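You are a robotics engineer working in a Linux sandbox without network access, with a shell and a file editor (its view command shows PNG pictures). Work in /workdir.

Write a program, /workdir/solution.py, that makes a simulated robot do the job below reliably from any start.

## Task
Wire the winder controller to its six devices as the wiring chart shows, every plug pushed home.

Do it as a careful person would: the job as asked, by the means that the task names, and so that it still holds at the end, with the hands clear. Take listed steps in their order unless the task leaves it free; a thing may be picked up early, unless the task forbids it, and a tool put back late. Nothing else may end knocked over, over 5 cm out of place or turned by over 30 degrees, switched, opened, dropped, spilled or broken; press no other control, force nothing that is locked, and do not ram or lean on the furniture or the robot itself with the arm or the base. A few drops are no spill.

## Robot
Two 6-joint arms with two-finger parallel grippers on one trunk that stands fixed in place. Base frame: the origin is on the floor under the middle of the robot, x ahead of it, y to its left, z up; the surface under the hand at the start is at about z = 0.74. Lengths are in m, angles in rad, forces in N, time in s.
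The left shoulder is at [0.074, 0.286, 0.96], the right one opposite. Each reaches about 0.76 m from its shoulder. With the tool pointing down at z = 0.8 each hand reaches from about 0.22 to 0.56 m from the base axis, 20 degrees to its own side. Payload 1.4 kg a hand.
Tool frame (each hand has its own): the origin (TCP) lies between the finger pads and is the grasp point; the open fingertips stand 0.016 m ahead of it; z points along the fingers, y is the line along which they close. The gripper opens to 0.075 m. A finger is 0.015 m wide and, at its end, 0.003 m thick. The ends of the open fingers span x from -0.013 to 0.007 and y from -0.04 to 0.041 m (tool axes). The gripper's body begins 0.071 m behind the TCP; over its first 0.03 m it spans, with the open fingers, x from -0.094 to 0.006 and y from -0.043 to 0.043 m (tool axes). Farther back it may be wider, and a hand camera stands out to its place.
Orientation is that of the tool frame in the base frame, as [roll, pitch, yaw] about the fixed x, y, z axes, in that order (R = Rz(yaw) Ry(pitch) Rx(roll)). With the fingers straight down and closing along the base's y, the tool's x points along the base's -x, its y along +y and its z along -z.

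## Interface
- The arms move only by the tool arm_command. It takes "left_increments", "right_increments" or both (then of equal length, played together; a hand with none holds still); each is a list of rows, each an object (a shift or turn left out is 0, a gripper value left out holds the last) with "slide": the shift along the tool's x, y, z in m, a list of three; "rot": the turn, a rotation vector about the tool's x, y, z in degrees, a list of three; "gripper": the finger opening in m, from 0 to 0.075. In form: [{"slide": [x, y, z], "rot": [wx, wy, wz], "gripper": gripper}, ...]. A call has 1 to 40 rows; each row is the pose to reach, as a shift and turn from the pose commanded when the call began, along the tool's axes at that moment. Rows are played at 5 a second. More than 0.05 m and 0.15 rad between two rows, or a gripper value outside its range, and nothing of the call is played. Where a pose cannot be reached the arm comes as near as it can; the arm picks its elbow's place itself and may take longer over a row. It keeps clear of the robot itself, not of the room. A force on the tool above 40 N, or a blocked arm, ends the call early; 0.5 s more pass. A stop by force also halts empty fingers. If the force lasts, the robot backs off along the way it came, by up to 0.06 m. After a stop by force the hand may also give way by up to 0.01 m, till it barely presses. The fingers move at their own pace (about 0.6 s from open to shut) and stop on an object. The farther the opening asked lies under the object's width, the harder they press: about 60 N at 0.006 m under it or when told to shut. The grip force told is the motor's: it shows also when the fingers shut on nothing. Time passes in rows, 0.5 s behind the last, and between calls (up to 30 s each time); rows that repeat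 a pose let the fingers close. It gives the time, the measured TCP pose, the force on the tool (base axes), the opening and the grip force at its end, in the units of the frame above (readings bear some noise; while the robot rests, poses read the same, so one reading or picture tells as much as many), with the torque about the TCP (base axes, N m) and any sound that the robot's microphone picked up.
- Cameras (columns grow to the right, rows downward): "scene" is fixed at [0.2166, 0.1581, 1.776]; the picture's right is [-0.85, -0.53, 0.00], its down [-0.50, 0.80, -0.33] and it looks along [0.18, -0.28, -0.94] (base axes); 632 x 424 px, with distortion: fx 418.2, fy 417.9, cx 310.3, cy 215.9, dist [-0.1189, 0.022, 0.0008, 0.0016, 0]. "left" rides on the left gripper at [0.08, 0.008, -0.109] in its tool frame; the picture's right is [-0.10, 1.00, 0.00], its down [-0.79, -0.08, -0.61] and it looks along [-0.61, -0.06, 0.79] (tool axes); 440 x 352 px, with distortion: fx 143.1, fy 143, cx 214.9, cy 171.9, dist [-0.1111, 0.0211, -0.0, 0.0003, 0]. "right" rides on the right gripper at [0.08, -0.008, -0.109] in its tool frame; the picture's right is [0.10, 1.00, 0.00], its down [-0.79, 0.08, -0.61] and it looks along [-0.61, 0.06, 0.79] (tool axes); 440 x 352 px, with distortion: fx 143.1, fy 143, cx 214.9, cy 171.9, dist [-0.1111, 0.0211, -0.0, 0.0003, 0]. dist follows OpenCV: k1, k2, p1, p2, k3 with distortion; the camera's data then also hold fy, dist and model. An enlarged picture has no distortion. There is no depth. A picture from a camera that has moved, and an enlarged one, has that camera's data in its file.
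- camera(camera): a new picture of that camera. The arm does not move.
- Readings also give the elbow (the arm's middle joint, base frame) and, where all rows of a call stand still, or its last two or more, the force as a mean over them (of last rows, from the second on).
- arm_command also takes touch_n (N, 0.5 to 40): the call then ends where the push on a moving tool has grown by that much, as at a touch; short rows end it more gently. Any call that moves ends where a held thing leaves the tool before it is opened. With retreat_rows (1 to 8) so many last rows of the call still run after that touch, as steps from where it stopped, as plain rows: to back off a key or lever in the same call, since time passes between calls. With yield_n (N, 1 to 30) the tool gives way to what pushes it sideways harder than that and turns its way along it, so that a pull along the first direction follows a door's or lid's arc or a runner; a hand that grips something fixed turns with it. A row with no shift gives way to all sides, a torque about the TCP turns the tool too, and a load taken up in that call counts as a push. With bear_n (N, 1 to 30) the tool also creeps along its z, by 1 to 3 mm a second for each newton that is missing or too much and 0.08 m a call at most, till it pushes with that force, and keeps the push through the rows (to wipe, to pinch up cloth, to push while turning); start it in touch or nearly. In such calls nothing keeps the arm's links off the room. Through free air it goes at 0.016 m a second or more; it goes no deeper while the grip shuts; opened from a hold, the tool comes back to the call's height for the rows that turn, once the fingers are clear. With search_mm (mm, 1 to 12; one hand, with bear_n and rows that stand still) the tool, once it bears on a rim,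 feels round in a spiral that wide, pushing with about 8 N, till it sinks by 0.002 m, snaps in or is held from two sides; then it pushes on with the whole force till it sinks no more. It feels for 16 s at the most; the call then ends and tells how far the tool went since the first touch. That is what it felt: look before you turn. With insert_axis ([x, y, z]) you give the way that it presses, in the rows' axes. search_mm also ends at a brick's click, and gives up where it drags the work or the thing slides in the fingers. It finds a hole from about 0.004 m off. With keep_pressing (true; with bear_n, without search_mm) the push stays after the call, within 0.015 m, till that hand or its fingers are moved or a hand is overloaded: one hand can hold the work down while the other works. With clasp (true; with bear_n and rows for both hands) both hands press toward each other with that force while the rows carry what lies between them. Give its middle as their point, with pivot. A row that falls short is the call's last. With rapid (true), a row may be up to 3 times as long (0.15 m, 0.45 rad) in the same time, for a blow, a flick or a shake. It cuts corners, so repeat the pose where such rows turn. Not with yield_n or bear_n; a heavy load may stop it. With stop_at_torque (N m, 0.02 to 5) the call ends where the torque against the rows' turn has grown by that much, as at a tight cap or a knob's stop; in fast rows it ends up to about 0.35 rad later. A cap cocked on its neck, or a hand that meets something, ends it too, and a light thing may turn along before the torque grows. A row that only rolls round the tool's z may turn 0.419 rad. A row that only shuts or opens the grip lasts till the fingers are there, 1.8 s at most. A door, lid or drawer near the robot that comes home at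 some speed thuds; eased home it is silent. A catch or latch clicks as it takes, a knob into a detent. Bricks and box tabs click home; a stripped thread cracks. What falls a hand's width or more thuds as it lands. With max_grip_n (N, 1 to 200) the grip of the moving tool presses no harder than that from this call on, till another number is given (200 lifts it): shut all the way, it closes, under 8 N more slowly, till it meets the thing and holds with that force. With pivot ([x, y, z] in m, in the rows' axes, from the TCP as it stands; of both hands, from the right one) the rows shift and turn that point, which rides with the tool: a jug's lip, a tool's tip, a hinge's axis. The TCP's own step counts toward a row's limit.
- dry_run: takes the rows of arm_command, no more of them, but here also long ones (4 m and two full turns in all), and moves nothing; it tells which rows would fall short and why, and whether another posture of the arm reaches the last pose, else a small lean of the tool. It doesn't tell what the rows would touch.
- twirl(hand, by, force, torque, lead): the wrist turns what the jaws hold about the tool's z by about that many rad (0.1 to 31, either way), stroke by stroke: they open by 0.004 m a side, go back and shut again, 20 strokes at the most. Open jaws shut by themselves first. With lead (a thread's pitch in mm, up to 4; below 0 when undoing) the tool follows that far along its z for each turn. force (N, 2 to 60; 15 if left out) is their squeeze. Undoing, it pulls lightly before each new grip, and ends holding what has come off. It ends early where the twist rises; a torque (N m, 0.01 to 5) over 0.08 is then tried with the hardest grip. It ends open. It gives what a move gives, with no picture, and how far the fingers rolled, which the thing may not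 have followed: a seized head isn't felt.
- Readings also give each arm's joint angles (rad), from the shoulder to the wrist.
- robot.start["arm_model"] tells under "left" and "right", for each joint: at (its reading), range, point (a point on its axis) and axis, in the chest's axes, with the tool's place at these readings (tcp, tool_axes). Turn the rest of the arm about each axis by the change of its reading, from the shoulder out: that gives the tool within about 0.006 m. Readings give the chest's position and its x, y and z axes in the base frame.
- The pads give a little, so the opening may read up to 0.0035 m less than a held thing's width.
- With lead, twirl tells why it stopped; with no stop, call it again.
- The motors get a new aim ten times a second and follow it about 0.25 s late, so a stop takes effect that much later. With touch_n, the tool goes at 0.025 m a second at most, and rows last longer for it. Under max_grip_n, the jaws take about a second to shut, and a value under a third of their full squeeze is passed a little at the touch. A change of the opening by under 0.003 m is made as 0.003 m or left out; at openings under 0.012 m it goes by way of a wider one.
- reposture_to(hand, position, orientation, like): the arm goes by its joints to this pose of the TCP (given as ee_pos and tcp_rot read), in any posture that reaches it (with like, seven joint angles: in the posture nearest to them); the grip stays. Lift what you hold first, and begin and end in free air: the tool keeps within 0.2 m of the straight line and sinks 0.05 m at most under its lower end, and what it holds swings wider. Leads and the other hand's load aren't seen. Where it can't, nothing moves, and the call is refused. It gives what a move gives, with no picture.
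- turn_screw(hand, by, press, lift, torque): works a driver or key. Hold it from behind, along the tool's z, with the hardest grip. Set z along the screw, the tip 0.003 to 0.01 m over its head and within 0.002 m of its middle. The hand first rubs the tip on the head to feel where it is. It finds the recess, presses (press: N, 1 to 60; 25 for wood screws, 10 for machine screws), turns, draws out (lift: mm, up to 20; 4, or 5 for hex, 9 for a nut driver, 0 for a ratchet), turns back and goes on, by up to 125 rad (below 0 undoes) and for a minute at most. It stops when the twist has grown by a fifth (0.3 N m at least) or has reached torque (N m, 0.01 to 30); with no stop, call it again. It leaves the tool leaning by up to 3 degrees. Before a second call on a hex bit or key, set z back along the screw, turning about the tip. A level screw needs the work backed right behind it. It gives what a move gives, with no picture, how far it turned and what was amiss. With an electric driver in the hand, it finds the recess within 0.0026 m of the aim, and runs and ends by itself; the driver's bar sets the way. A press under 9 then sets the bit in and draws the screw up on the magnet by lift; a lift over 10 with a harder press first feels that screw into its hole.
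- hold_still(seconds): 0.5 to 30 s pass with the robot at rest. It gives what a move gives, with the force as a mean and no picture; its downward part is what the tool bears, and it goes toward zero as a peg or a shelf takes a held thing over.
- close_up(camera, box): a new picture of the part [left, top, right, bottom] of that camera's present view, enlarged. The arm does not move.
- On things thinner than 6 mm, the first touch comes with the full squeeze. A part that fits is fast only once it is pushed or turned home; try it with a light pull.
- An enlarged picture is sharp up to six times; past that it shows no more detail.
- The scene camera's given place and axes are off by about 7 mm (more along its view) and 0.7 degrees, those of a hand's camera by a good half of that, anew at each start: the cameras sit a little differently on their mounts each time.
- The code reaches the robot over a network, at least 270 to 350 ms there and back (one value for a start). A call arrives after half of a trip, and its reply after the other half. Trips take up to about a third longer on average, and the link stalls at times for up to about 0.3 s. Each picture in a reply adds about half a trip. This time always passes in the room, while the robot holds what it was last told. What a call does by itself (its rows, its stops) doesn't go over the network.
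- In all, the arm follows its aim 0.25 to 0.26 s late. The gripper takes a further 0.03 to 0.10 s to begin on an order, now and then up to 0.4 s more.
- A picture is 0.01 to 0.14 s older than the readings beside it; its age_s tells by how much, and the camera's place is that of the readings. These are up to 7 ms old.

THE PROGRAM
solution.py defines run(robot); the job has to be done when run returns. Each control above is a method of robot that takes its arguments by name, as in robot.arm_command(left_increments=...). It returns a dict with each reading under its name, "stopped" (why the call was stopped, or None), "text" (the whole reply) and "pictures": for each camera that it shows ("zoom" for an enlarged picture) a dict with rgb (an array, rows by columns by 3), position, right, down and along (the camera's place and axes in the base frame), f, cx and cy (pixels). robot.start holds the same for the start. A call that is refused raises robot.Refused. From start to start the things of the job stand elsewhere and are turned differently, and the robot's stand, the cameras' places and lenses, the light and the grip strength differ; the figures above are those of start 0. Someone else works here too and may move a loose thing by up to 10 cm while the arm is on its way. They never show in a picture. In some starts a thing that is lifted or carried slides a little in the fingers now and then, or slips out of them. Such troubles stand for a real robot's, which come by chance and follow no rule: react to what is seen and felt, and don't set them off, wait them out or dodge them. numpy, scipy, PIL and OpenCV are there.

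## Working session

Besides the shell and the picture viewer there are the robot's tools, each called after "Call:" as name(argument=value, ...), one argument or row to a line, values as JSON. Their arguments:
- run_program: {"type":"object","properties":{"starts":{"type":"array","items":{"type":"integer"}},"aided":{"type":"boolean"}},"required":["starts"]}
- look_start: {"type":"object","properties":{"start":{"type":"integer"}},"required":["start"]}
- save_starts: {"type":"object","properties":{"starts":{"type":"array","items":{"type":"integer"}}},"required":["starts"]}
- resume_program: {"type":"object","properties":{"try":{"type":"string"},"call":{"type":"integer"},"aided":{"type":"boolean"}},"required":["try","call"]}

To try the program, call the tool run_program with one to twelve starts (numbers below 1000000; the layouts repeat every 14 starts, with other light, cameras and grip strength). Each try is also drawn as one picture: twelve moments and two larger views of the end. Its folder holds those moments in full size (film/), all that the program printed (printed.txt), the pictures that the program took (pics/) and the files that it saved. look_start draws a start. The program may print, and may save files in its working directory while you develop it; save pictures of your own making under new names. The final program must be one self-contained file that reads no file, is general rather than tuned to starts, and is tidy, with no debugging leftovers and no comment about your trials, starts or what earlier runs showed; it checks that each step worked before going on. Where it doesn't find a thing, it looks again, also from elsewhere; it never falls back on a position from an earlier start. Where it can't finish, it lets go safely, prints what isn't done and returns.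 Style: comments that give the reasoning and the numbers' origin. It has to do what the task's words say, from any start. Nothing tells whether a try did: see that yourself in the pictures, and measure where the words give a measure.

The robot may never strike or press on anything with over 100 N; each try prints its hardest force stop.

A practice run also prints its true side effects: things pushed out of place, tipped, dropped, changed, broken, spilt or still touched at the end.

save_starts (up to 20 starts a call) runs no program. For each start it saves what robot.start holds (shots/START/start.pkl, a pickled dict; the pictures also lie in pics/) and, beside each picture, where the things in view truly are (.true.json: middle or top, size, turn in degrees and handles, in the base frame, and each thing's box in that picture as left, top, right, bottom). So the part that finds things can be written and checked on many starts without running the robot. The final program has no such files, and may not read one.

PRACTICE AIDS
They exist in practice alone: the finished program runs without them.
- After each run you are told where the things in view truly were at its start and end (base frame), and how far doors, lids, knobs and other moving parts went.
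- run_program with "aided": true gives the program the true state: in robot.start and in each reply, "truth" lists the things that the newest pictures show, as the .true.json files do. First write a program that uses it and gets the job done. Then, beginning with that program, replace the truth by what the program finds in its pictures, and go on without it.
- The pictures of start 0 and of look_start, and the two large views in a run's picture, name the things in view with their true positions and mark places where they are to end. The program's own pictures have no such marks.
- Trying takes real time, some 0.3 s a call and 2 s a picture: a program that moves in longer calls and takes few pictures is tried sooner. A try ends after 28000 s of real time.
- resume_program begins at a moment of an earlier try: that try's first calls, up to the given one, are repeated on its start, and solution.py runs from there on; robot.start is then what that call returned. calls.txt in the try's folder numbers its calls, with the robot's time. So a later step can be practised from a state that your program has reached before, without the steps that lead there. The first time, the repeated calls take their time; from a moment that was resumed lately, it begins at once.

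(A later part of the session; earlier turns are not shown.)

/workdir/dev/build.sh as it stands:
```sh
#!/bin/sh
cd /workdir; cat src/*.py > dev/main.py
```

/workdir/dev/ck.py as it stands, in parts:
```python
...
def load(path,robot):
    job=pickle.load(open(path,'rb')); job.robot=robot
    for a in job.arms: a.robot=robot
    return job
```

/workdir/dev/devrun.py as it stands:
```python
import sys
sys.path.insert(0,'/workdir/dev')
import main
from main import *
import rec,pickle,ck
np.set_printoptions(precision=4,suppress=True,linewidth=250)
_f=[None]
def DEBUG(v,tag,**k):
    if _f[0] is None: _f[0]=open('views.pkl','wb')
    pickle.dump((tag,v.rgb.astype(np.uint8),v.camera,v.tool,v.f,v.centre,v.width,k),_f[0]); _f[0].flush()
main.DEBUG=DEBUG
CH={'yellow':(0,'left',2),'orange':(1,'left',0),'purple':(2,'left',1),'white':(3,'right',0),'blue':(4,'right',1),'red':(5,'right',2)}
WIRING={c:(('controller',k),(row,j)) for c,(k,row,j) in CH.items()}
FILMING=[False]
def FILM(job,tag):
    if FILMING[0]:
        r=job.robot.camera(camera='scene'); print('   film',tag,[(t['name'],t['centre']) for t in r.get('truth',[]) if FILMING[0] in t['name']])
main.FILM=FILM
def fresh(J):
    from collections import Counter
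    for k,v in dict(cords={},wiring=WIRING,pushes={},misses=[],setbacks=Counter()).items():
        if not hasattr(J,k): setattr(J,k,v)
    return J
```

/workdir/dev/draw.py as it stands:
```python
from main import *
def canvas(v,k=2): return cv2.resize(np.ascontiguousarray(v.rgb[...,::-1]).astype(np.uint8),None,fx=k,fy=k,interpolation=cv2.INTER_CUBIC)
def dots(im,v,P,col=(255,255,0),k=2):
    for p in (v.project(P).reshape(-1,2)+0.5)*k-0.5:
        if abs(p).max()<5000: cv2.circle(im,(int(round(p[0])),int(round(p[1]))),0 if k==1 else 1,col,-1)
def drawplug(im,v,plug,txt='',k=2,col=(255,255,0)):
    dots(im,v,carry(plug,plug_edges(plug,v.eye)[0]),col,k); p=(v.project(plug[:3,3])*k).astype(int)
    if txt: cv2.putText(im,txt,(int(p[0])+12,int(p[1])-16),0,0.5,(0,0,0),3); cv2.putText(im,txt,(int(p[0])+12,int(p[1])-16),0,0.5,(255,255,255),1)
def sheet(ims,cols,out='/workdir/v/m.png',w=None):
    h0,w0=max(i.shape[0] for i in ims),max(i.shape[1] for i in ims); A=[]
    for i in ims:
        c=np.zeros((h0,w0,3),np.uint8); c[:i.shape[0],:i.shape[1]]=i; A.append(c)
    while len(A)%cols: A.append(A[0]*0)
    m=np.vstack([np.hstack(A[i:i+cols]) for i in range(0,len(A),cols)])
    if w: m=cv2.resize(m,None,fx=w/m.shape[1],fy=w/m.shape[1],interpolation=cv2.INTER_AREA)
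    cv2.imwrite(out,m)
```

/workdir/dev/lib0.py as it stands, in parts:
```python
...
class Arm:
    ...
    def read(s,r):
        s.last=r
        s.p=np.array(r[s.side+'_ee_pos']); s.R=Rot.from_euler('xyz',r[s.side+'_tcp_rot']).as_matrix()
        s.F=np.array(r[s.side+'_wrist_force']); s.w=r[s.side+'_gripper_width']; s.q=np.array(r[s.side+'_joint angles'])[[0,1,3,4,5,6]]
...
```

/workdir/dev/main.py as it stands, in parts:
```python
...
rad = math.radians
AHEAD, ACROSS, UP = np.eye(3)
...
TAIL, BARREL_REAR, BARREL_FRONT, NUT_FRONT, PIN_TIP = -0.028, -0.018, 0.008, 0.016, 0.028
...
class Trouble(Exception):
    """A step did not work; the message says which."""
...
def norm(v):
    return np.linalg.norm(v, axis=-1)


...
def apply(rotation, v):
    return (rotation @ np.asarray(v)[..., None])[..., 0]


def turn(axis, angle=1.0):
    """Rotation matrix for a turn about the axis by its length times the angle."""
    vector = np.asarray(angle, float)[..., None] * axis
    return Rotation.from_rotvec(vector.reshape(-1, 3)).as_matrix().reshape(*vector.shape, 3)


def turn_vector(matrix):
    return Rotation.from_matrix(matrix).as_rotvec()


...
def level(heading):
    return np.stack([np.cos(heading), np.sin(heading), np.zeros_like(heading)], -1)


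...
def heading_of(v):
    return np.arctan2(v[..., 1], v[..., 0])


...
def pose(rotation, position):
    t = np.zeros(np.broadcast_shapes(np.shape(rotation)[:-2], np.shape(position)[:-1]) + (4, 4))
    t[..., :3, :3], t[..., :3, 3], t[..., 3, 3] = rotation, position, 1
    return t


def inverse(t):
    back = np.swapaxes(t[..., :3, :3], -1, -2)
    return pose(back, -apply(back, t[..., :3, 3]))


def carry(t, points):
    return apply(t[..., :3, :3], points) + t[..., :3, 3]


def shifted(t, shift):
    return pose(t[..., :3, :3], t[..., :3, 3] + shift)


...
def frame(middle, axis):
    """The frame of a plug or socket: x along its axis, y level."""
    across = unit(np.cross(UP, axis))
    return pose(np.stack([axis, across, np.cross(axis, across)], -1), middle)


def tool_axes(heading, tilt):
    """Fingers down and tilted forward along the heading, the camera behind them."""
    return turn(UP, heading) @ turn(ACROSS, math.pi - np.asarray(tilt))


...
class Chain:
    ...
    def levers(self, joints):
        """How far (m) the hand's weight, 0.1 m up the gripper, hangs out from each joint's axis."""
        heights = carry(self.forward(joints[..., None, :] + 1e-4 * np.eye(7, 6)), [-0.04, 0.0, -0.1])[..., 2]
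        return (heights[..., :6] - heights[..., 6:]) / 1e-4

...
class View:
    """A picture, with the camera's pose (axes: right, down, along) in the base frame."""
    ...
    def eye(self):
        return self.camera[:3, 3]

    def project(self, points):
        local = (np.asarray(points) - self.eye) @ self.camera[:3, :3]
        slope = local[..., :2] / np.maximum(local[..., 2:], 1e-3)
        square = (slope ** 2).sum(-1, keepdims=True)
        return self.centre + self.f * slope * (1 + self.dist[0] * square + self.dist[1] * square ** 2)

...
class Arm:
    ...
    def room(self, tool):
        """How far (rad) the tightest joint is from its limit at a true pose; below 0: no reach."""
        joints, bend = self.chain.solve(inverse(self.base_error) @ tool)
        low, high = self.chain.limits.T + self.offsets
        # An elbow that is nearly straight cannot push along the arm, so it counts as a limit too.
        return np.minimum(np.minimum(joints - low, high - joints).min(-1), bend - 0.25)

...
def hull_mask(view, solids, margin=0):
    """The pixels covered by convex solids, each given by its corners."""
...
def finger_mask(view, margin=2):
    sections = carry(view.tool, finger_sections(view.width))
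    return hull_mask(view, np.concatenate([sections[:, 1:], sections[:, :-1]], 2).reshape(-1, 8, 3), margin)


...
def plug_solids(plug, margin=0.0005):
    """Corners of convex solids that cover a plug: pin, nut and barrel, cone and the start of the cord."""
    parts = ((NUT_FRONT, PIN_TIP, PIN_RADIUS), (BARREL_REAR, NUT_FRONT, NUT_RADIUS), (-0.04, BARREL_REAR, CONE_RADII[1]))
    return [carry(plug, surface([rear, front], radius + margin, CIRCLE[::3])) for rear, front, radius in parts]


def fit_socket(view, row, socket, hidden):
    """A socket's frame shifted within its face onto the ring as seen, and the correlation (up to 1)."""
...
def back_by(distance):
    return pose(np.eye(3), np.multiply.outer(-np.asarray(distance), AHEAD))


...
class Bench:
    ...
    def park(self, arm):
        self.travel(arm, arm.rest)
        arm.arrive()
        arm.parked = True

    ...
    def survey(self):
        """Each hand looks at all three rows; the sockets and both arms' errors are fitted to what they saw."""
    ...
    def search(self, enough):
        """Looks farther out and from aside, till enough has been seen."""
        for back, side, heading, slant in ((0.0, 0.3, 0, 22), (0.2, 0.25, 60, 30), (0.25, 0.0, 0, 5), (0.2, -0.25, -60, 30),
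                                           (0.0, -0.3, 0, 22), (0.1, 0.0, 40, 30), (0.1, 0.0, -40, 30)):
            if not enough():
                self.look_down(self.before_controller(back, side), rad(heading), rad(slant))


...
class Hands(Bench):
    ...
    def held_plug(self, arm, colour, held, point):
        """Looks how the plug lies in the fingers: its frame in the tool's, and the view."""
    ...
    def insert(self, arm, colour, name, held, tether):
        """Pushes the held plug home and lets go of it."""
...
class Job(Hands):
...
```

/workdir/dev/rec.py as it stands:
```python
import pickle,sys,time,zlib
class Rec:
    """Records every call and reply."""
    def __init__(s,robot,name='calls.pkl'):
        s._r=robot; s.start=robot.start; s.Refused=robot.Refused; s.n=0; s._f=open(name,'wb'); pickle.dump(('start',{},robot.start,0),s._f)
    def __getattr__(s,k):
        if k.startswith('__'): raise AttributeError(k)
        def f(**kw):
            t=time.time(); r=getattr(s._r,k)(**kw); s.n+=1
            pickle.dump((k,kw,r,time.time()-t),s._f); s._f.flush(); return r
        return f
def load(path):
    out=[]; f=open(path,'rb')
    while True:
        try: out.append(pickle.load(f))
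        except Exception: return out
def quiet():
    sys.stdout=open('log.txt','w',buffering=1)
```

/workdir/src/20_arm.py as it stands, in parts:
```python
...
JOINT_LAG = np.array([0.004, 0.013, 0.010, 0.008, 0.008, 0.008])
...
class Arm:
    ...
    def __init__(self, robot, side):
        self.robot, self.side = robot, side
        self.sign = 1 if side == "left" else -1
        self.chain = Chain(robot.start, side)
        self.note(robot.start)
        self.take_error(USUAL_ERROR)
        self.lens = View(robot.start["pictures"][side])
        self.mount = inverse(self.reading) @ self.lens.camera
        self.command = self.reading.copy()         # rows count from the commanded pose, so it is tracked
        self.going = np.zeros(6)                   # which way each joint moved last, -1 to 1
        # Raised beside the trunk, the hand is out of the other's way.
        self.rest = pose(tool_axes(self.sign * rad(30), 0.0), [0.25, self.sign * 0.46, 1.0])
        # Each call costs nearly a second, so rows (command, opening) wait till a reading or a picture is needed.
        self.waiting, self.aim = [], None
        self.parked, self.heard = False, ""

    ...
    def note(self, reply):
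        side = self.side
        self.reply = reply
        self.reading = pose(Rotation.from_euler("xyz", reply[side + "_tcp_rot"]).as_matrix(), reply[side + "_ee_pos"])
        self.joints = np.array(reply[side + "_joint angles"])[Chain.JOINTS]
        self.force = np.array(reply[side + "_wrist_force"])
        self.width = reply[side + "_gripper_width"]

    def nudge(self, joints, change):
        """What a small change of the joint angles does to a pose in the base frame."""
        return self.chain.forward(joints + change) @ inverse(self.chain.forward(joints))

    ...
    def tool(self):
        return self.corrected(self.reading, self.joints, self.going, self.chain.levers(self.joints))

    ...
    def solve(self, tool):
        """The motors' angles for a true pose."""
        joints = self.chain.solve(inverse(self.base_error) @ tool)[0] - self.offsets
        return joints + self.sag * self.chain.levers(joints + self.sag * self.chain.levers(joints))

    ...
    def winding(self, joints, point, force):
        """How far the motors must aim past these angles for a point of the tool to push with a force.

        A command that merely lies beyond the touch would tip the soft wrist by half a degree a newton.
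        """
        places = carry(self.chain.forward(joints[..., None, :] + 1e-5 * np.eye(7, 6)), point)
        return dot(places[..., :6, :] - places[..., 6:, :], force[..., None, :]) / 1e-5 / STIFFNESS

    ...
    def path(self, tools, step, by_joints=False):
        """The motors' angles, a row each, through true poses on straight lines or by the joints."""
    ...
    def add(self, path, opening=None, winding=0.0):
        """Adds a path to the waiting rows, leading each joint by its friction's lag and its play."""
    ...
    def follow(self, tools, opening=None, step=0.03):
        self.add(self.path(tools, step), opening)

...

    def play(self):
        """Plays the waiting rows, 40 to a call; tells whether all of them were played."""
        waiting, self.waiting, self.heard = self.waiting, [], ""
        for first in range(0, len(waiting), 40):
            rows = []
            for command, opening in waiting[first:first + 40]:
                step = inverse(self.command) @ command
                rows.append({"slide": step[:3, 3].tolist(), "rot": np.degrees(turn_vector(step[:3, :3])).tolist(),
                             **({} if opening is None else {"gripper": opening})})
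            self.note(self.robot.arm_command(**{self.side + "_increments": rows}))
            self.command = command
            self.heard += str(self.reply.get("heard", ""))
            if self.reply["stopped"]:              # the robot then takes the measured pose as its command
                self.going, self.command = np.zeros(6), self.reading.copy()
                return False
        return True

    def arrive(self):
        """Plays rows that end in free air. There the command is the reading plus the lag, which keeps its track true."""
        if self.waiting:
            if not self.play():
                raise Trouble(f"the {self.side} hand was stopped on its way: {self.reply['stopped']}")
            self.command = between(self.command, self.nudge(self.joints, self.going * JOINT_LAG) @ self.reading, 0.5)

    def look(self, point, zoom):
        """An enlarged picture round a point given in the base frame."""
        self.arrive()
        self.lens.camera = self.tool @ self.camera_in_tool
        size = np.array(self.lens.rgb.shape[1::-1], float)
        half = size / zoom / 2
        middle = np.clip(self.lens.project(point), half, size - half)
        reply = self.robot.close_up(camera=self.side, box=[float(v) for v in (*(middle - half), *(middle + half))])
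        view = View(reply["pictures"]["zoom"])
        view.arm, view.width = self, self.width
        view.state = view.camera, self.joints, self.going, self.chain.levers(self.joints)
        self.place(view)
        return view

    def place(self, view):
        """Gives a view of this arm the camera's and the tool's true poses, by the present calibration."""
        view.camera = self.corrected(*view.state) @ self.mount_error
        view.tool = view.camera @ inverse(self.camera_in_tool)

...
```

```bash
cd /workdir; rm -rf src_v3; cp -r src src_v3; python3 - <<'E'
import re
p='src/20_arm.py'; s=open(p).read()
old=s[s.index("    def play(self):"):s.index("    def place(self, view):")]
new='''    def play(self):
        """Plays the waiting rows, 40 to a call; tells whether all of them were played."""
        waiting, self.waiting, self.heard = self.waiting, [], ""
        for first in range(0, len(waiting), 40):
            rows = []
            for command, opening in waiting[first:first + 40]:
                step = inverse(self.command) @ command
                rows.append({"slide": step[:3, 3].tolist(), "rot": np.degrees(turn_vector(step[:3, :3])).tolist(),
                             **({} if opening is None else {"gripper": opening})})
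            self.note(self.robot.arm_command(**{self.side + "_increments": rows}))
            self.command = command
            self.heard += str(self.reply.get("heard", ""))
            self.hitch = self.reply["stopped"] or next((self.reply[key] for key in self.reply if "out of reach" in key), None)
            if self.hitch:                         # the robot's command is then where the hand has got to
                self.going, self.command = np.zeros(6), self.reading.copy()
                return False
        return True

    def arrive(self):
        """Plays rows that are to end in free air."""
        if self.waiting and not self.play():
            raise Trouble(f"the {self.side} hand was stopped on its way: {self.hitch}")

    def take_bearings(self, share=1.0):
        """In free air the command is the reading plus the lag. Taking it so makes up for what the motors sag."""
        self.command = self.nudge(self.joints, share * self.going * JOINT_LAG) @ self.reading

    def look(self, point, zoom):
        """An enlarged picture round a point given in the base frame."""
        self.arrive()
        self.lens.camera = self.tool @ self.camera_in_tool
        size = np.array(self.lens.rgb.shape[1::-1], float)
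        half = size / zoom / 2
        middle = np.clip(self.lens.project(point), half, size - half)
        reply = self.robot.close_up(camera=self.side, box=[float(v) for v in (*(middle - half), *(middle + half))])
        view = View(reply["pictures"]["zoom"])
        view.arm, view.width = self, self.width
        view.state = view.camera, self.joints, self.going, self.chain.levers(self.joints)
        self.place(view)
        # By the time of the picture the joints have settled, and have crept up by a quarter of their lag.
        self.reading = view.camera_read @ inverse(self.mount)
        self.take_bearings(0.75)
        return view

'''
new=new.replace("view.camera_read","view.state[0]")
s=s.replace(old,new)
s=s.replace('self.parked, self.heard = False, ""','self.parked, self.heard, self.hitch = False, "", None')
open(p,'w').write(s)
E
sh dev/build.sh
cat > dev/exp.py <<'E'
from devrun import *
def setup(robot,run,ckf,call,off,name,viewi,side='right'):
    robot=rec.Rec(robot); rec.quiet()
    J=fresh(ck.load(f'/workdir/runs/{run}/{ckf}',robot)); robot.n=call
    C=rec.load(f'/workdir/runs/{run}/calls.pkl'); arm=getattr(J,side)
    prev=[c for c in C[1:call-off+1] if c[0]=='arm_command' and side+'_increments' in c[1]]
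    rows=prev[-1][1][side+'_increments']; arm.note(prev[-1][2]); arm.waiting=[]
    P=[pose(turn(np.radians(x['rot'])),x['slide']) for x in rows]; base=arm.reading@inverse(P[-1]); Q=arm.chain.solve(np.array([base@p for p in P]))[0]
    arm.going=np.zeros(6)
    for d in np.diff(Q,axis=0): arm.going=np.clip(arm.going+d/0.01,-1,1)
    arm.take_bearings(); arm.parked=False
    V=rec.load(f'/workdir/runs/{run}/views.pkl')[viewi]; held=inverse(V[3])@V[7]['plug']; socket=V[7]['socket']
    return robot,J,arm,held,socket
class X:
    def __init__(s,robot,J,arm,held,socket,colour,row):
        s.__dict__.update(locals())
    def at(s,depth,twist=0,pitch=0,yaw=0):
        r=turn(UP,rad(yaw))@turn(ACROSS,rad(pitch))@turn(AHEAD,rad(twist))
        return s.socket@pose(r,[depth/1000,0,0])@back_by(PIN_TIP)@inverse(s.held)
    def state(s,tag):
        arm=s.arm; P=inverse(s.socket)@arm.tool@s.held
        print(tag,"tip",np.round(carry(P,PIN_TIP*AHEAD)*1000,1),"rot",np.round(np.degrees(turn_vector(P[:3,:3])),1),"F",np.round(arm.force@s.socket[:3,:3],1),'M',np.round(np.array(arm.reply[arm.side+'_torque'])@s.socket[:3,:3],2),arm.heard,(arm.hitch or "")[:60],'t',arm.reply['time'])
    def press(s,rows,tag=''):
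        arm=s.arm; path=arm.solve(np.array([s.at(r[0],*r[2:]) for r in rows]))
        arm.add(path,winding=arm.winding(path,s.held[:3,3],np.outer([r[1] for r in rows],s.socket[:3,0])))
        arm.play(); s.state(f'{tag} {rows[-1]}')
        return 'snap' in arm.heard
    def see(s,tag,take=True):
        arm=s.arm; keep=arm.command.copy()
        held,view=s.J.held_plug(arm,s.colour,s.held,s.socket[:3,3]); plug=view.tool@held
        seen,score=fit_socket(view,s.row,s.socket,finger_mask(view)|hull_mask(view,plug_solids(plug),1))
        print('   socket',np.round((inverse(s.socket)@seen)[:3,3]*1000,1),f'{score:.2f}','tip vs seen',np.round(carry(inverse(seen)@plug,PIN_TIP*AHEAD)*1000,1)); DEBUG(view,tag,plug=plug,socket=seen)
        if take: s.held,s.socket=held,seen
        else: arm.command=keep
    def truth(s):
        r=s.robot.camera(camera='scene')
        print('      truth',[(t['centre'],t['yaw'],t['tilt']) for t in r.get('truth',[]) if t['name']==s.colour+' plug' and norm(np.array(t['centre'])-s.socket[:3,3])<0.06])
E
cat > solution.py <<'E'
import sys
sys.path.insert(0,'/workdir/dev')
from exp import *
def run(robot):
    robot,J,arm,held,socket=setup(robot,'020_start0','s0.ck',55,0,('controller',5),18)
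    x=X(robot,J,arm,held,socket,'red','controller')
    x.see('first'); x.truth()
    x.press([(-5,0),(-2.5,0)]); arm.take_bearings(); x.truth()
    x.press([(-0.5,0),(1.5,0),(1.5,0)]); x.truth(); x.see('touch',False)
    tw=[0,6,12,6,0,-6,-12,-6]
    x.press([(1+0.25*k,min(8,3+k),tw[k%8]) for k in range(9)],'enter'); x.truth(); x.see('enter',False)
    for force in (18,23,28):
        if x.press([(1+0.75*k,min(force,10+3*k),tw[k%8]) for k in range(13)]+[(10,10),(10,3)],'drive'): break
        x.truth(); x.see('drive',False)
    x.truth(); x.see('end',False)
    # where would the arm meet the body?
    arm.follow([arm.end]); arm.play()
    out=[]
    for tilt,heading,y in [(35,0,0.0),(35,0,-0.1),(35,45,0.0)]:
        tools=pose(tool_axes(rad(heading),rad(tilt)),[[xx,y,0.76] for xx in np.arange(0.44,0.1,-0.01)])
        steps=inverse(arm.command)@tools
        r=robot.dry_run(right_increments=[{'slide':t[:3,3].tolist(),'rot':np.degrees(turn_vector(t[:3,:3])).tolist()} for t in steps])
        print(tilt,heading,y,r['text'])
E
```

```text
(no output)
```

Call:
resume_program(
  try="020_start0",
  call=55,
  aided=true,
)

```text
start 0: the program ran to its end; ended at 148 s after 20 calls; force stops 0; side effects: cw red lead b is still touched; picture: runs/021_start0/film.png
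truly, at the start (base frame, m): orange lead middle [0.342, -0.021, 0.743]; orange plug middle [0.319, 0.212, 0.748], turned 5.0 degrees; orange plug middle [0.364, -0.254, 0.748], turned -174.0 degrees; purple lead middle [0.52, -0.221, 0.743]; purple plug middle [0.467, 0.007, 0.748], turned 13.0 degrees; purple plug middle [0.573, -0.448, 0.748], turned -167.0 degrees; yellow lead middle [0.425, -0.181, 0.743]; yellow plug middle [0.401, 0.052, 0.748], turned 6.0 degrees; yellow plug middle [0.448, -0.413, 0.748], turned -175.0 degrees; red lead middle [0.302, -0.123, 0.743]; red plug middle [0.311, 0.111, 0.748], turned -2.0 degrees; red plug middle [0.292, -0.357, 0.748], turned 178.0 degrees; blue lead middle [0.527, -0.051, 0.743]; blue plug middle [0.537, 0.183, 0.748], turned -3.0 degrees; blue plug middle [0.516, -0.284, 0.749], turned 175.0 degrees; white lead middle [0.416, -0.035, 0.744]
truly, at the end (base frame, m): orange lead middle [0.341, -0.021, 0.743]; orange plug middle [0.319, 0.212, 0.748], turned 5.0 degrees; orange plug middle [0.364, -0.254, 0.748], turned -175.0 degrees; purple lead middle [0.52, -0.221, 0.743]; purple plug middle [0.467, 0.007, 0.748], turned 13.0 degrees; purple plug middle [0.573, -0.448, 0.748], turned -167.0 degrees; yellow lead middle [0.425, -0.181, 0.743]; yellow plug middle [0.401, 0.052, 0.748], turned 6.0 degrees; yellow plug middle [0.448, -0.413, 0.748], turned -175.0 degrees; red lead middle [0.378, -0.259, 0.761]; red plug middle [0.335, -0.424, 0.782], turned 180.0 degrees; red plug middle [0.554, -0.25, 0.783], turned -90.0 degrees; blue lead middle [0.527, -0.051, 0.743]; blue plug middle [0.537, 0.183, 0.748], turned -3.0 degrees; blue plug middle [0.516, -0.284, 0.749], turned 175.0 degrees; white lead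 middle [0.416, -0.035, 0.744]
```

```bash
cd /workdir; cut -c1-700 runs/021_start0/log.txt
```

```text
  in hand [0.1 0.  0. ] [-0.  -0.1  0.1] 0.85 0.0149
   socket [ 0.   0.2 -0.2] 0.98 tip vs seen [-6.6  2.6 -1.7]
      truth [([0.537, -0.248, 0.779], -90.0, 90)]
 (-2.5, 0) tip [-2.9 -0.2 -0.4] rot [-0.1 -0.1  0.1] F [-6.6 -0.2  2.1] M [ 0.03 -0.08 -0.06]   t 127.6
      truth [([0.541, -0.25, 0.781], -90.0, 89)]
 (1.5, 0) tip [-0.9 -0.8 -0.2] rot [ 0.2  0.5 -0. ] F [-3.8  0.1  1.1] M [-0.03 -0.09  0.05]   t 129.7
      truth [([0.543, -0.251, 0.781], -90.0, 89)]
  in hand [ 0.8  0.1 -0.1] [ 0.  -0.7  0.1] 0.86 0.0149
   socket [0.  0.  0.4] 0.99 tip vs seen [ 0.3 -0.5 -0.2]
enter (3.0, 8, 0) tip [ 4.  -0.6  2.9] rot [0.4 0.4 0.1] F [-1.1  1.3  0.7] M [-0.12  0.09  0.  ]   t 133.5
      truth [([0.546, -0.25, 0.783], -90.0, 89)]
  in hand [-0.5 -0.2  1.7] [ 0.  -4.2 -0.4] 0.77 0.0149
   socket [-0.  -0.8  2.2] 0.99 tip vs seen [ 4.  -0.1  4.2]
drive (10, 3) tip [ 7.  -0.6  1.8] rot [0.2 1.1 0.2] F [-6.2  0.2  1.9] M [ 0.05 -0.08 -0.02]   t 138.8
      truth [([0.55, -0.25, 0.783], -90.0, 88)]
  in hand [0.6 0.  0.5] [ 0.  -2.   0.1] 0.79 0.0149
   socket [-0.  -0.8  1. ] 0.99 tip vs seen [8.  0.2 2.1]
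drive (10, 3) tip [10.9 -0.1  2. ] rot [0.2 0.3 0.1] F [ 0.6 -0.1  2.3] M [ 0.09  0.07 -0.05] snap  t 144.4
      truth [([0.554, -0.25, 0.782], -90.0, 89)]
  in hand [ 0.6  0.  -0. ] [ 0.  -0.6  0.2] 0.98 0.0149
   socket [ 0.  -0.4  1. ] 0.99 tip vs seen [11.9  0.2  0.9]
35 0 0.0 right hand would fall short: row 14, 15, 16, 17, 18, 19, 20, 21, 22, 23, 24, 25, 26, 27, 28, 29, 30, 31, 32, 33, 34 (row 14: the arm would meet the robot's body; short by 0.008 m and 0.0 rad; no clear posture reaches the last pose from here)
35 0 -0.1 right hand would fall short: row 14, 15, 16, 17, 18, 19, 20, 21, 22, 23, 24, 25, 26, 27, 28, 29, 30, 31, 32, 33, 34 (row 14: the arm would meet the robot's body; short by 0.009 m and 0.0 rad; no clear posture reaches the last pose from here)
35 45 0.0 right hand would fall short: row 18, 19, 20, 21, 22, 23, 24, 25, 26, 27, 28, 29, 30, 31, 32, 33, 34 (row 18: the arm would meet the robot's body; short by 0.004 m and 0.0 rad; no clear posture reaches the last pose from here)
```

```bash
cd /workdir; cat > solution.py <<'E'
import sys,time
sys.path.insert(0,'/workdir/dev')
from devrun import *
def run(robot):
    robot=rec.Rec(robot); rec.quiet()
    J=Job(robot); J.park(J.left); out=[]
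    def probe(arm,tilt,heading,y,z,roll=0):
        xs=np.arange(0.42,0.03,-0.01)
        tools=pose(turn(level(rad(heading)),rad(roll))@tool_axes(rad(heading),rad(tilt)),[[xx,y,z] for xx in xs])
        ok=arm.room(inverse(inverse(arm.base_error))@tools)>0.0
        if not ok.any(): return
        first=ok.argmax(); tools=tools[first:]; ok=ok[first:]; tools=tools[:ok.argmin() if not ok.all() else None]
        steps=inverse(arm.command)@tools
        try: r=robot.dry_run(**{arm.side+'_increments':[{'slide':t[:3,3].tolist(),'rot':np.degrees(turn_vector(t[:3,:3])).tolist()} for t in steps]})['text']
        except robot.Refused as e: r='REFUSED '+str(e)
        out.append((arm.side,tools,r)); pickle.dump(out,open('probe.pkl','wb'))
        print(arm.side,tilt,heading,y,z,roll,'x0',round(tools[0,0,3],2),'x1',round(tools[-1,0,3],2),r[r.find('(row'):][:110] if '(row' in r else r[:100])
    a=J.right
    for tilt in (0,20,35,45):
        for z in (0.75,0.8,0.88): probe(a,tilt,0,-0.1,z)
    for y in (-0.45,-0.3,-0.2,0.05,0.15):
        for heading in (-90,-45,0,45,90): probe(a,35,heading,y,0.75)
    for y in (-0.3,-0.05):
        for heading in (-135,-90,90,135): probe(a,5,heading,y,0.75)
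    for z in (0.95,1.05,1.15):
        for tilt in (10,40): probe(a,tilt,0,-0.05,z)
E
```

```text
(no output)
```

Call:
run_program(
  starts=[0],
)

```text
start 0: the program ran to its end; ended at 18 s after 42 calls; force stops 0; side effects: none; picture: runs/022_start0/film.png
truly, at the start (base frame, m): orange lead middle [0.342, -0.021, 0.743]; orange plug middle [0.319, 0.212, 0.748], turned 5.0 degrees; orange plug middle [0.364, -0.254, 0.748], turned -174.0 degrees; purple lead middle [0.52, -0.221, 0.743]; purple plug middle [0.467, 0.007, 0.748], turned 13.0 degrees; purple plug middle [0.573, -0.448, 0.748], turned -167.0 degrees; yellow lead middle [0.425, -0.181, 0.743]; yellow plug middle [0.401, 0.052, 0.748], turned 6.0 degrees; yellow plug middle [0.448, -0.413, 0.748], turned -175.0 degrees; red lead middle [0.302, -0.123, 0.743]; red plug middle [0.311, 0.111, 0.748], turned -2.0 degrees; red plug middle [0.292, -0.357, 0.748], turned 178.0 degrees; blue lead middle [0.527, -0.051, 0.743]; blue plug middle [0.537, 0.183, 0.748], turned -3.0 degrees; blue plug middle [0.516, -0.284, 0.749], turned 175.0 degrees; white lead middle [0.416, -0.035, 0.744]
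truly, at the end (base frame, m): orange lead middle [0.342, -0.021, 0.743]; orange plug middle [0.319, 0.212, 0.748], turned 5.0 degrees; orange plug middle [0.364, -0.254, 0.748], turned -174.0 degrees; purple lead middle [0.52, -0.221, 0.743]; purple plug middle [0.467, 0.007, 0.748], turned 13.0 degrees; purple plug middle [0.573, -0.448, 0.748], turned -167.0 degrees; yellow lead middle [0.425, -0.181, 0.743]; yellow plug middle [0.401, 0.052, 0.748], turned 6.0 degrees; yellow plug middle [0.448, -0.413, 0.748], turned -175.0 degrees; red lead middle [0.302, -0.123, 0.743]; red plug middle [0.311, 0.111, 0.748], turned -2.0 degrees; red plug middle [0.292, -0.357, 0.748], turned 178.0 degrees; blue lead middle [0.527, -0.051, 0.743]; blue plug middle [0.537, 0.183, 0.748], turned -3.0 degrees; blue plug middle [0.516, -0.284, 0.749], turned 175.0 degrees; white lead middle [0.416, -0.035, 0.744]
```

```bash
cd /workdir; cat runs/022_start0/log.txt; cat > dev/t42.py <<'E'
import sys,re; sys.path.insert(0,'/workdir/dev')
from devrun import *
J=ck.load('runs/020_start0/survey.ck',None); a=J.right; c=a.chain
print(c.point,c.axis,c.wrist_in_tool,c.zero)
def pts(q):
    R=turn(c.axis,q-c.zero); L=pose(R,c.point-apply(R,c.point)); T=np.eye(4); out=[]
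    for k in range(6): out.append(carry(T,c.point[k])); T=T@L[k]
    return np.array(out)
for side,tools,r in pickle.load(open('runs/022_start0/probe.pkl','rb')):
    m=re.search(r"\(row (\d+): the arm would meet the robot's body; short by ([\d.]+)",r)
    t=tools[int(m[1])-1] if m else tools[-1]
    if m: t=shifted(t,[float(m[2]),0,0])
    q=c.solve(t)[0]; P=pts(q)
    print('HIT ' if m else 'free',np.round(t[:3,3],3),'h',round(math.degrees(heading_of(-t[:3,0]))),'t',round(math.degrees(math.acos(-t[2,2]))),'j3',np.round(P[3],3),'j4',np.round(P[4],3),'w',np.round(carry(t,c.wrist_in_tool),3),'cam',np.round(carry(t,a.mount[:3,3]),3))
E
python3 dev/t42.py
```

```text
right 0 0 -0.1 0.75 0 x0 0.42 x1 0.04 (row 18: the arm would meet the robot's body; short by 0.003 m and 0.0 rad; no clear posture reaches the last 
right 0 0 -0.1 0.8 0 x0 0.42 x1 0.04 (row 27: the arm would meet the robot's body; short by 0.011 m and 0.0 rad; no clear posture reaches the last 
right 0 0 -0.1 0.88 0 x0 0.42 x1 0.04 every row is in reach
right 20 0 -0.1 0.75 0 x0 0.42 x1 0.04 (row 14: the arm would meet the robot's body; short by 0.013 m and 0.0 rad; no clear posture reaches the last 
right 20 0 -0.1 0.8 0 x0 0.42 x1 0.04 (row 25: the arm would meet the robot's body; short by 0.012 m and 0.0 rad; no clear posture reaches the last 
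right 20 0 -0.1 0.88 0 x0 0.42 x1 0.04 every row is in reach
right 35 0 -0.1 0.75 0 x0 0.42 x1 0.04 (row 12: the arm would meet the robot's body; short by 0.008 m and 0.0 rad; no clear posture reaches the last 
right 35 0 -0.1 0.8 0 x0 0.42 x1 0.04 (row 12: the arm would meet the robot's body; short by 0.009 m and 0.0 rad; no clear posture reaches the last 
right 35 0 -0.1 0.88 0 x0 0.42 x1 0.04 (row 36: the arm would meet the robot's body; short by 0.013 m and 0.0 rad; no clear posture reaches the last 
right 45 0 -0.1 0.75 0 x0 0.42 x1 0.08 (row 14: the arm would meet the robot's body; short by 0.012 m and 0.0 rad; no clear posture reaches the last 
right 45 0 -0.1 0.8 0 x0 0.42 x1 0.08 (row 11: the arm would meet the robot's body; short by 0.004 m and 0.0 rad; no clear posture reaches the last 
right 45 0 -0.1 0.88 0 x0 0.42 x1 0.08 (row 33: the arm would meet the robot's body; short by 0.009 m and 0.0 rad; no clear posture reaches the last 
right 35 -90 -0.45 0.75 0 x0 0.42 x1 0.16 (row 21: the arm would meet the robot's body; short by 0.007 m and 0.0 rad; no clear posture reaches the last 
right 35 -45 -0.45 0.75 0 x0 0.42 x1 0.21 (row 15: the arm would meet the robot's body; short by 0.006 m and 0.0 rad; no clear posture reaches the last 
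right 35 0 -0.45 0.75 0 x0 0.42 x1 0.06 (row 22: the arm would meet the robot's body; short by 0.005 m and 0.0 rad; no clear posture reaches the last 
right 35 45 -0.45 0.75 0 x0 0.42 x1 0.18 (row 20: the arm would meet the robot's body; short by 0.005 m and 0.0 rad; no clear posture reaches the last 
right 35 -90 -0.3 0.75 0 x0 0.42 x1 0.2 (row 21: the arm would meet the robot's body; short by 0.007 m and 0.0 rad; no clear posture reaches the last 
right 35 -45 -0.3 0.75 0 x0 0.42 x1 0.22 (row 15: the arm would meet the robot's body; short by 0.006 m and 0.0 rad; no clear posture reaches the last 
right 35 0 -0.3 0.75 0 x0 0.42 x1 0.27 (row 12: the arm would meet the robot's body; short by 0.009 m and 0.0 rad; no clear posture reaches the last 
right 35 45 -0.3 0.75 0 x0 0.42 x1 0.22 (row 17: the arm would meet the robot's body; short by 0.013 m and 0.0 rad; no clear posture reaches the last 
right 35 90 -0.3 0.75 0 x0 0.42 x1 0.2 (row 21: the arm would meet the robot's body; short by 0.007 m and 0.0 rad; no clear posture reaches the last 
right 35 -45 -0.2 0.75 0 x0 0.42 x1 0.16 (row 15: the arm would meet the robot's body; short by 0.006 m and 0.0 rad; no clear posture reaches the last 
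right 35 0 -0.2 0.75 0 x0 0.42 x1 0.21 (row 12: the arm would meet the robot's body; short by 0.008 m and 0.0 rad; no clear posture reaches the last 
right 35 45 -0.2 0.75 0 x0 0.42 x1 0.24 (row 17: the arm would meet the robot's body; short by 0.013 m and 0.0 rad; no clear posture reaches the last 
right 35 90 -0.2 0.75 0 x0 0.42 x1 0.18 (row 21: the arm would meet the robot's body; short by 0.007 m and 0.0 rad; no clear posture reaches the last 
right 35 -45 0.05 0.75 0 x0 0.42 x1 0.26 (row 15: the arm would meet the robot's body; short by 0.007 m and 0.0 rad; no clear posture reaches the last 
right 35 0 0.05 0.75 0 x0 0.42 x1 0.04 (row 12: the arm would meet the robot's body; short by 0.008 m and 0.0 rad; no clear posture reaches the last 
right 35 45 0.05 0.75 0 x0 0.42 x1 0.04 (row 17: the arm would meet the robot's body; short by 0.013 m and 0.0 rad; no clear posture reaches the last 
right 35 90 0.05 0.75 0 x0 0.42 x1 0.04 (row 21: the arm would meet the robot's body; short by 0.007 m and 0.0 rad; no clear posture reaches the last 
right 35 0 0.15 0.75 0 x0 0.42 x1 0.04 (row 12: the arm would meet the robot's body; short by 0.007 m and 0.0 rad; no clear posture reaches the last 
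right 35 45 0.15 0.75 0 x0 0.42 x1 0.04 (row 17: the arm would meet the robot's body; short by 0.012 m and 0.0 rad; no clear posture reaches the last 
right 35 90 0.15 0.75 0 x0 0.42 x1 0.04 (row 21: the arm would meet the robot's body; short by 0.007 m and 0.0 rad; no clear posture reaches the last 
right 5 -90 -0.3 0.75 0 x0 0.42 x1 0.16 (row 21: the arm would meet the robot's body; short by 0.007 m and 0.0 rad; no clear posture reaches the last 
right 5 90 -0.3 0.75 0 x0 0.42 x1 0.16 (row 21: the arm would meet the robot's body; short by 0.007 m and 0.0 rad; no clear posture reaches the last 
right 5 90 -0.05 0.75 0 x0 0.42 x1 0.04 (row 21: the arm would meet the robot's body; short by 0.007 m and 0.0 rad; no clear posture reaches the last 
right 5 135 -0.05 0.75 0 x0 0.42 x1 0.04 (row 17: the arm would meet the robot's body; short by 0.01 m and 0.0 rad; no clear posture reaches the last p
right 10 0 -0.05 0.95 0 x0 0.42 x1 0.04 every row is in reach
right 40 0 -0.05 0.95 0 x0 0.42 x1 0.04 (row 34: the arm would meet the robot's body; short by 0.004 m and 0.0 rad; no clear posture reaches the last 
right 10 0 -0.05 1.05 0 x0 0.27 x1 0.18 every row is in reach
right 40 0 -0.05 1.05 0 x0 0.42 x1 0.14 every row is in reach
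right 40 0 -0.05 1.15 0 x0 0.38 x1 0.31 every row is in reach
[[ 0.0599 -0.3002  0.9192]
 [ 0.0794 -0.2959  0.9601]
 [ 0.1187 -0.2873  1.221 ]
 [ 0.3617 -0.234   1.2624]
 [ 0.4007 -0.2256  1.1886]
 [ 0.3623 -0.2336  1.1531]] [[ 0.      0.      1.    ]
 [-0.2141  0.9768  0.    ]
 [-0.2141  0.9768  0.    ]
 [-0.2141  0.9768  0.    ]
 [-0.9768 -0.2141 -0.0056]
 [ 0.004   0.0082 -1.    ]] [-0.044  -0.     -0.1663] [0.2161 0.1529 1.4933 1.4898 1.5636 0.2154]
HIT  [ 0.253 -0.1    0.75 ] h 0 t 0 j3 [ 0.297 -0.1    0.99 ] j4 [ 0.327 -0.075  0.916] w [ 0.297 -0.1    0.916] cam [ 0.173 -0.108  0.86 ]
HIT  [ 0.171 -0.1    0.8  ] h 0 t 0 j3 [ 0.215 -0.1    1.04 ] j4 [ 0.239 -0.069  0.966] w [ 0.215 -0.1    0.966] cam [ 0.091 -0.108  0.91 ]
free [ 0.04 -0.1   0.88] h 0 t 0 j3 [ 0.084 -0.1    1.12 ] j4 [ 0.089 -0.061  1.046] w [ 0.084 -0.1    1.046] cam [-0.04  -0.108  0.99 ]
HIT  [ 0.303 -0.1    0.75 ] h 0 t 20 j3 [ 0.273 -0.113  0.993] j4 [ 0.316 -0.075  0.932] w [ 0.288 -0.1    0.921] cam [ 0.19  -0.108  0.826]
HIT  [ 0.192 -0.1    0.8  ] h 0 t 20 j3 [ 0.17  -0.112  1.044] j4 [ 0.196 -0.067  0.978] w [ 0.177 -0.1    0.971] cam [ 0.079 -0.108  0.876]
free [ 0.04 -0.1   0.88] h 0 t 20 j3 [ 0.024 -0.095  1.125] j4 [ 0.018 -0.061  1.049] w [ 0.025 -0.1    1.051] cam [-0.073 -0.108  0.956]
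HIT  [ 0.318 -0.1    0.75 ] h 0 t 35 j3 [ 0.236 -0.123  0.978] j4 [ 0.284 -0.075  0.929] w [ 0.259 -0.1    0.911] cam [ 0.189 -0.108  0.794]
HIT  [ 0.319 -0.1    0.8  ] h 0 t 35 j3 [ 0.236 -0.123  1.028] j4 [ 0.285 -0.075  0.979] w [ 0.26  -0.1    0.961] cam [ 0.19  -0.108  0.844]
HIT  [ 0.083 -0.1    0.88 ] h 0 t 35 j3 [ 0.022 -0.091  1.115] j4 [ 0.017 -0.062  1.037] w [ 0.024 -0.1    1.041] cam [-0.046 -0.108  0.924]
HIT  [ 0.302 -0.1    0.75 ] h 0 t 45 j3 [ 0.192 -0.131  0.962] j4 [ 0.236 -0.073  0.919] w [ 0.216 -0.1    0.899] cam [ 0.167 -0.108  0.771]
HIT  [ 0.324 -0.1    0.8  ] h 0 t 45 j3 [ 0.21  -0.131  1.01 ] j4 [ 0.259 -0.075  0.971] w [ 0.238 -0.1    0.949] cam [ 0.189 -0.108  0.821]
HIT  [ 0.109 -0.1    0.88 ] h 0 t 45 j3 [ 0.02  -0.087  1.102] j4 [ 0.015 -0.062  1.022] w [ 0.023 -0.1    1.029] cam [-0.026 -0.108  0.901]
HIT  [ 0.227 -0.45   0.75 ] h -90 t 35 j3 [ 0.206 -0.379  0.982] j4 [ 0.26  -0.409  0.924] w [ 0.227 -0.391  0.911] cam [ 0.219 -0.321  0.794]
HIT  [ 0.286 -0.45   0.75 ] h -45 t 35 j3 [ 0.208 -0.387  0.973] j4 [ 0.272 -0.425  0.934] w [ 0.244 -0.408  0.911] cam [ 0.189 -0.364  0.794]
HIT  [ 0.215 -0.45   0.75 ] h 0 t 35 j3 [ 0.142 -0.428  0.981] j4 [ 0.176 -0.481  0.925] w [ 0.156 -0.45   0.911] cam [ 0.086 -0.458  0.794]
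HIT  [ 0.235 -0.45   0.75 ] h 45 t 35 j3 [ 0.198 -0.499  0.985] j4 [ 0.215 -0.524  0.907] w [ 0.193 -0.492  0.911] cam [ 0.149 -0.547  0.794]
HIT  [ 0.227 -0.3    0.75 ] h -90 t 35 j3 [ 0.243 -0.235  0.984] j4 [ 0.263 -0.228  0.902] w [ 0.227 -0.241  0.911] cam [ 0.219 -0.171  0.794]
HIT  [ 0.286 -0.3    0.75 ] h -45 t 35 j3 [ 0.219 -0.264  0.981] j4 [ 0.28  -0.25   0.925] w [ 0.244 -0.258  0.911] cam [ 0.189 -0.214  0.794]
HIT  [ 0.319 -0.3    0.75 ] h 0 t 35 j3 [ 0.217 -0.3    0.972] j4 [ 0.292 -0.3    0.934] w [ 0.26  -0.3    0.911] cam [ 0.19  -0.308  0.794]
HIT  [ 0.273 -0.3    0.75 ] h 45 t 35 j3 [ 0.206 -0.336  0.981] j4 [ 0.267 -0.351  0.925] w [ 0.231 -0.342  0.911] cam [ 0.187 -0.397  0.794]
HIT  [ 0.227 -0.3    0.75 ] h 90 t 35 j3 [ 0.243 -0.365  0.984] j4 [ 0.263 -0.372  0.903] w [ 0.227 -0.359  0.911] cam [ 0.235 -0.429  0.794]
HIT  [ 0.286 -0.2    0.75 ] h -45 t 35 j3 [ 0.239 -0.162  0.985] j4 [ 0.275 -0.134  0.915] w [ 0.244 -0.158  0.911] cam [ 0.189 -0.114  0.794]
HIT  [ 0.318 -0.2    0.75 ] h 0 t 35 j3 [ 0.224 -0.218  0.974] j4 [ 0.289 -0.185  0.932] w [ 0.259 -0.2    0.911] cam [ 0.189 -0.208  0.794]
HIT  [ 0.273 -0.2    0.75 ] h 45 t 35 j3 [ 0.194 -0.255  0.974] j4 [ 0.263 -0.231  0.932] w [ 0.231 -0.242  0.911] cam [ 0.187 -0.297  0.794]
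HIT  [ 0.227 -0.2    0.75 ] h 90 t 35 j3 [ 0.215 -0.262  0.985] j4 [ 0.265 -0.25   0.918] w [ 0.227 -0.259  0.911] cam [ 0.235 -0.329  0.794]
HIT  [0.287 0.05  0.75 ] h -45 t 35 j3 [0.252 0.107 0.984] j4 [0.261 0.127 0.902] w [0.245 0.092 0.911] cam [0.19  0.136 0.794]
HIT  [0.318 0.05  0.75 ] h 0 t 35 j3 [0.247 0.029 0.981] j4 [0.277 0.082 0.924] w [0.259 0.05  0.911] cam [0.189 0.042 0.794]
HIT  [0.273 0.05  0.75 ] h 45 t 35 j3 [ 0.211 -0.028  0.973] j4 [0.247 0.037 0.934] w [0.231 0.008 0.911] cam [ 0.187 -0.047  0.794]
HIT  [0.227 0.05  0.75 ] h 90 t 35 j3 [ 0.208 -0.043  0.975] j4 [0.244 0.02  0.932] w [ 0.227 -0.009  0.911] cam [ 0.235 -0.079  0.794]
HIT  [0.317 0.15  0.75 ] h 0 t 35 j3 [0.25  0.132 0.983] j4 [0.273 0.185 0.922] w [0.258 0.15  0.911] cam [0.188 0.142 0.794]
HIT  [0.272 0.15  0.75 ] h 45 t 35 j3 [0.215 0.071 0.974] j4 [0.243 0.139 0.933] w [0.23  0.108 0.911] cam [0.186 0.053 0.794]
HIT  [0.227 0.15  0.75 ] h 90 t 35 j3 [0.211 0.054 0.974] j4 [0.24  0.121 0.933] w [0.227 0.091 0.911] cam [0.235 0.021 0.794]
HIT  [ 0.227 -0.3    0.75 ] h -90 t 5 j3 [ 0.226 -0.329  0.994] j4 [ 0.266 -0.336  0.92 ] w [ 0.227 -0.329  0.92 ] cam [ 0.219 -0.21   0.853]
HIT  [ 0.227 -0.3    0.75 ] h 90 t 5 j3 [ 0.226 -0.271  0.994] j4 [ 0.266 -0.264  0.92 ] w [ 0.227 -0.271  0.92 ] cam [ 0.235 -0.39   0.853]
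HIT  [ 0.227 -0.05   0.75 ] h 90 t 5 j3 [ 0.224 -0.025  0.993] j4 [0.247 0.013 0.922] w [ 0.227 -0.021  0.92 ] cam [ 0.235 -0.14   0.853]
HIT  [ 0.27 -0.05  0.75] h 135 t 5 j3 [ 0.249 -0.03   0.994] j4 [0.272 0.003 0.92 ] w [ 0.249 -0.029  0.92 ] cam [ 0.339 -0.108  0.853]
free [ 0.04 -0.05  0.95] h 0 t 10 j3 [ 0.054 -0.05   1.195] j4 [ 0.054 -0.011  1.121] w [ 0.054 -0.05   1.121] cam [-0.058 -0.058  1.045]
HIT  [ 0.094 -0.05   0.95 ] h 0 t 40 j3 [ 0.019 -0.041  1.179] j4 [ 0.015 -0.011  1.101] w [ 0.021 -0.05   1.106] cam [-0.038 -0.058  0.983]
free [ 0.18 -0.05  1.05] h 0 t 10 j3 [ 0.191 -0.055  1.295] j4 [ 0.213 -0.015  1.225] w [ 0.194 -0.05   1.221] cam [ 0.082 -0.058  1.145]
free [ 0.14 -0.05  1.05] h 0 t 40 j3 [ 0.067 -0.052  1.28 ] j4 [ 0.068 -0.011  1.207] w [ 0.067 -0.05   1.206] cam [ 0.008 -0.058  1.083]
free [ 0.31 -0.05  1.15] h 0 t 40 j3 [ 0.218 -0.076  1.372] j4 [ 0.257 -0.021  1.323] w [ 0.237 -0.05   1.306] cam [ 0.178 -0.058  1.183]
```

```bash
cd /workdir; cat dev/showv.py; python3 - <<'E'
import sys; sys.path.insert(0,'/workdir/dev')
from devrun import *
ims=[]
for run in ('020_start0','020_start5'):
    V=rec.load(f'runs/{run}/views.pkl')
    print([ (v[0],v[1].shape) for v in V[:10]])
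    ims.append(V[9][1][::-1,::-1] if 0 else V[9][1])
cv2.imwrite('v/m.png',cv2.resize(np.hstack(ims),None,fx=2,fy=2,interpolation=cv2.INTER_CUBIC)[...,::-1])
E
```

```text
import sys,pickle; sys.path.insert(0,'/workdir/dev')
from draw import *
BGR=dict(red=(80,80,255),orange=(0,160,255),yellow=(0,255,255),blue=(255,180,80),purple=(255,80,255),white=(255,255,255))
def mk(rec):
    tag,rgb,cam,tool,f,c,w,k=rec
    v=View.__new__(View); v.rgb=rgb.astype(np.float32); v.camera,v.tool,v.f,v.centre,v.width,v.dist=cam,tool,f,c,w,np.zeros(5); return tag,v,k
def show(recs,cols=3,w=1600,out='/workdir/v/m.png'):
    ims=[]
    for r in recs:
        tag,v,k=mk(r); im=canvas(v)
        if 'plug' in k: drawplug(im,v,k['plug'])
        if 'socket' in k:
            for r_ in (0.0056,0.0094,0.0132,0.0177): dots(im,v,carry(k['socket'],surface(0,r_,CIRCLE)),(255,0,255))
        for c,P in k.get('cords',{}).items():
            if len(P):
                G=P.copy(); G[:,2]=BENCH_Z; dots(im,v,G[P[:,2]>RAISED_Z],BGR[c]); dots(im,v,P,(0,0,0))
        for c,L in k.get('lying',{}).items():
            for p in L: drawplug(im,v,p,c[0])
        for p in k.get('crossings',[]): cv2.circle(im,tuple(int(x) for x in v.project(p)*2),25,(0,0,255),2)
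        cv2.putText(im,tag,(5,25),0,0.9,(255,255,0),2); ims.append(im)
    sheet(ims,cols,out,w)
if __name__=='__main__':
    import rec; V=rec.load(sys.argv[1]); a=sys.argv[2:]; V=[(f'{i} '+v[0],*v[1:]) for i,v in enumerate(V)]
    sel=a[1] if len(a)>1 else ':'
    V=V[slice(*[int(x) if x else None for x in sel.split(':')])] if ':' in sel else [V[int(x)] for x in sel.split(',')] if sel[0].isdigit() else [v for v in V if sel in v[0]]
    if len(a)>2: V=V[slice(*[int(x) if x else None for x in a[2].split(':')])]
    show(V,int(a[0]) if a else 3,w=int(a[3]) if len(a)>3 else 1600)
[('survey', (351, 440, 3)), ('survey', (351, 440, 3)), ('survey', (351, 440, 3)), ('survey', (351, 440, 3)), ('survey', (351, 440, 3)), ('survey', (351, 440, 3)), ('survey', (351, 440, 3)), ('survey', (351, 440, 3)), ('survey', (351, 440, 3)), ('chart', (351, 440, 3))]
[('survey', (351, 440, 3)), ('survey', (351, 440, 3)), ('survey', (351, 440, 3)), ('survey', (351, 440, 3)), ('survey', (351, 440, 3)), ('survey', (351, 440, 3)), ('survey', (351, 440, 3)), ('survey', (351, 440, 3)), ('survey', (351, 440, 3)), ('chart', (351, 440, 3))]
```

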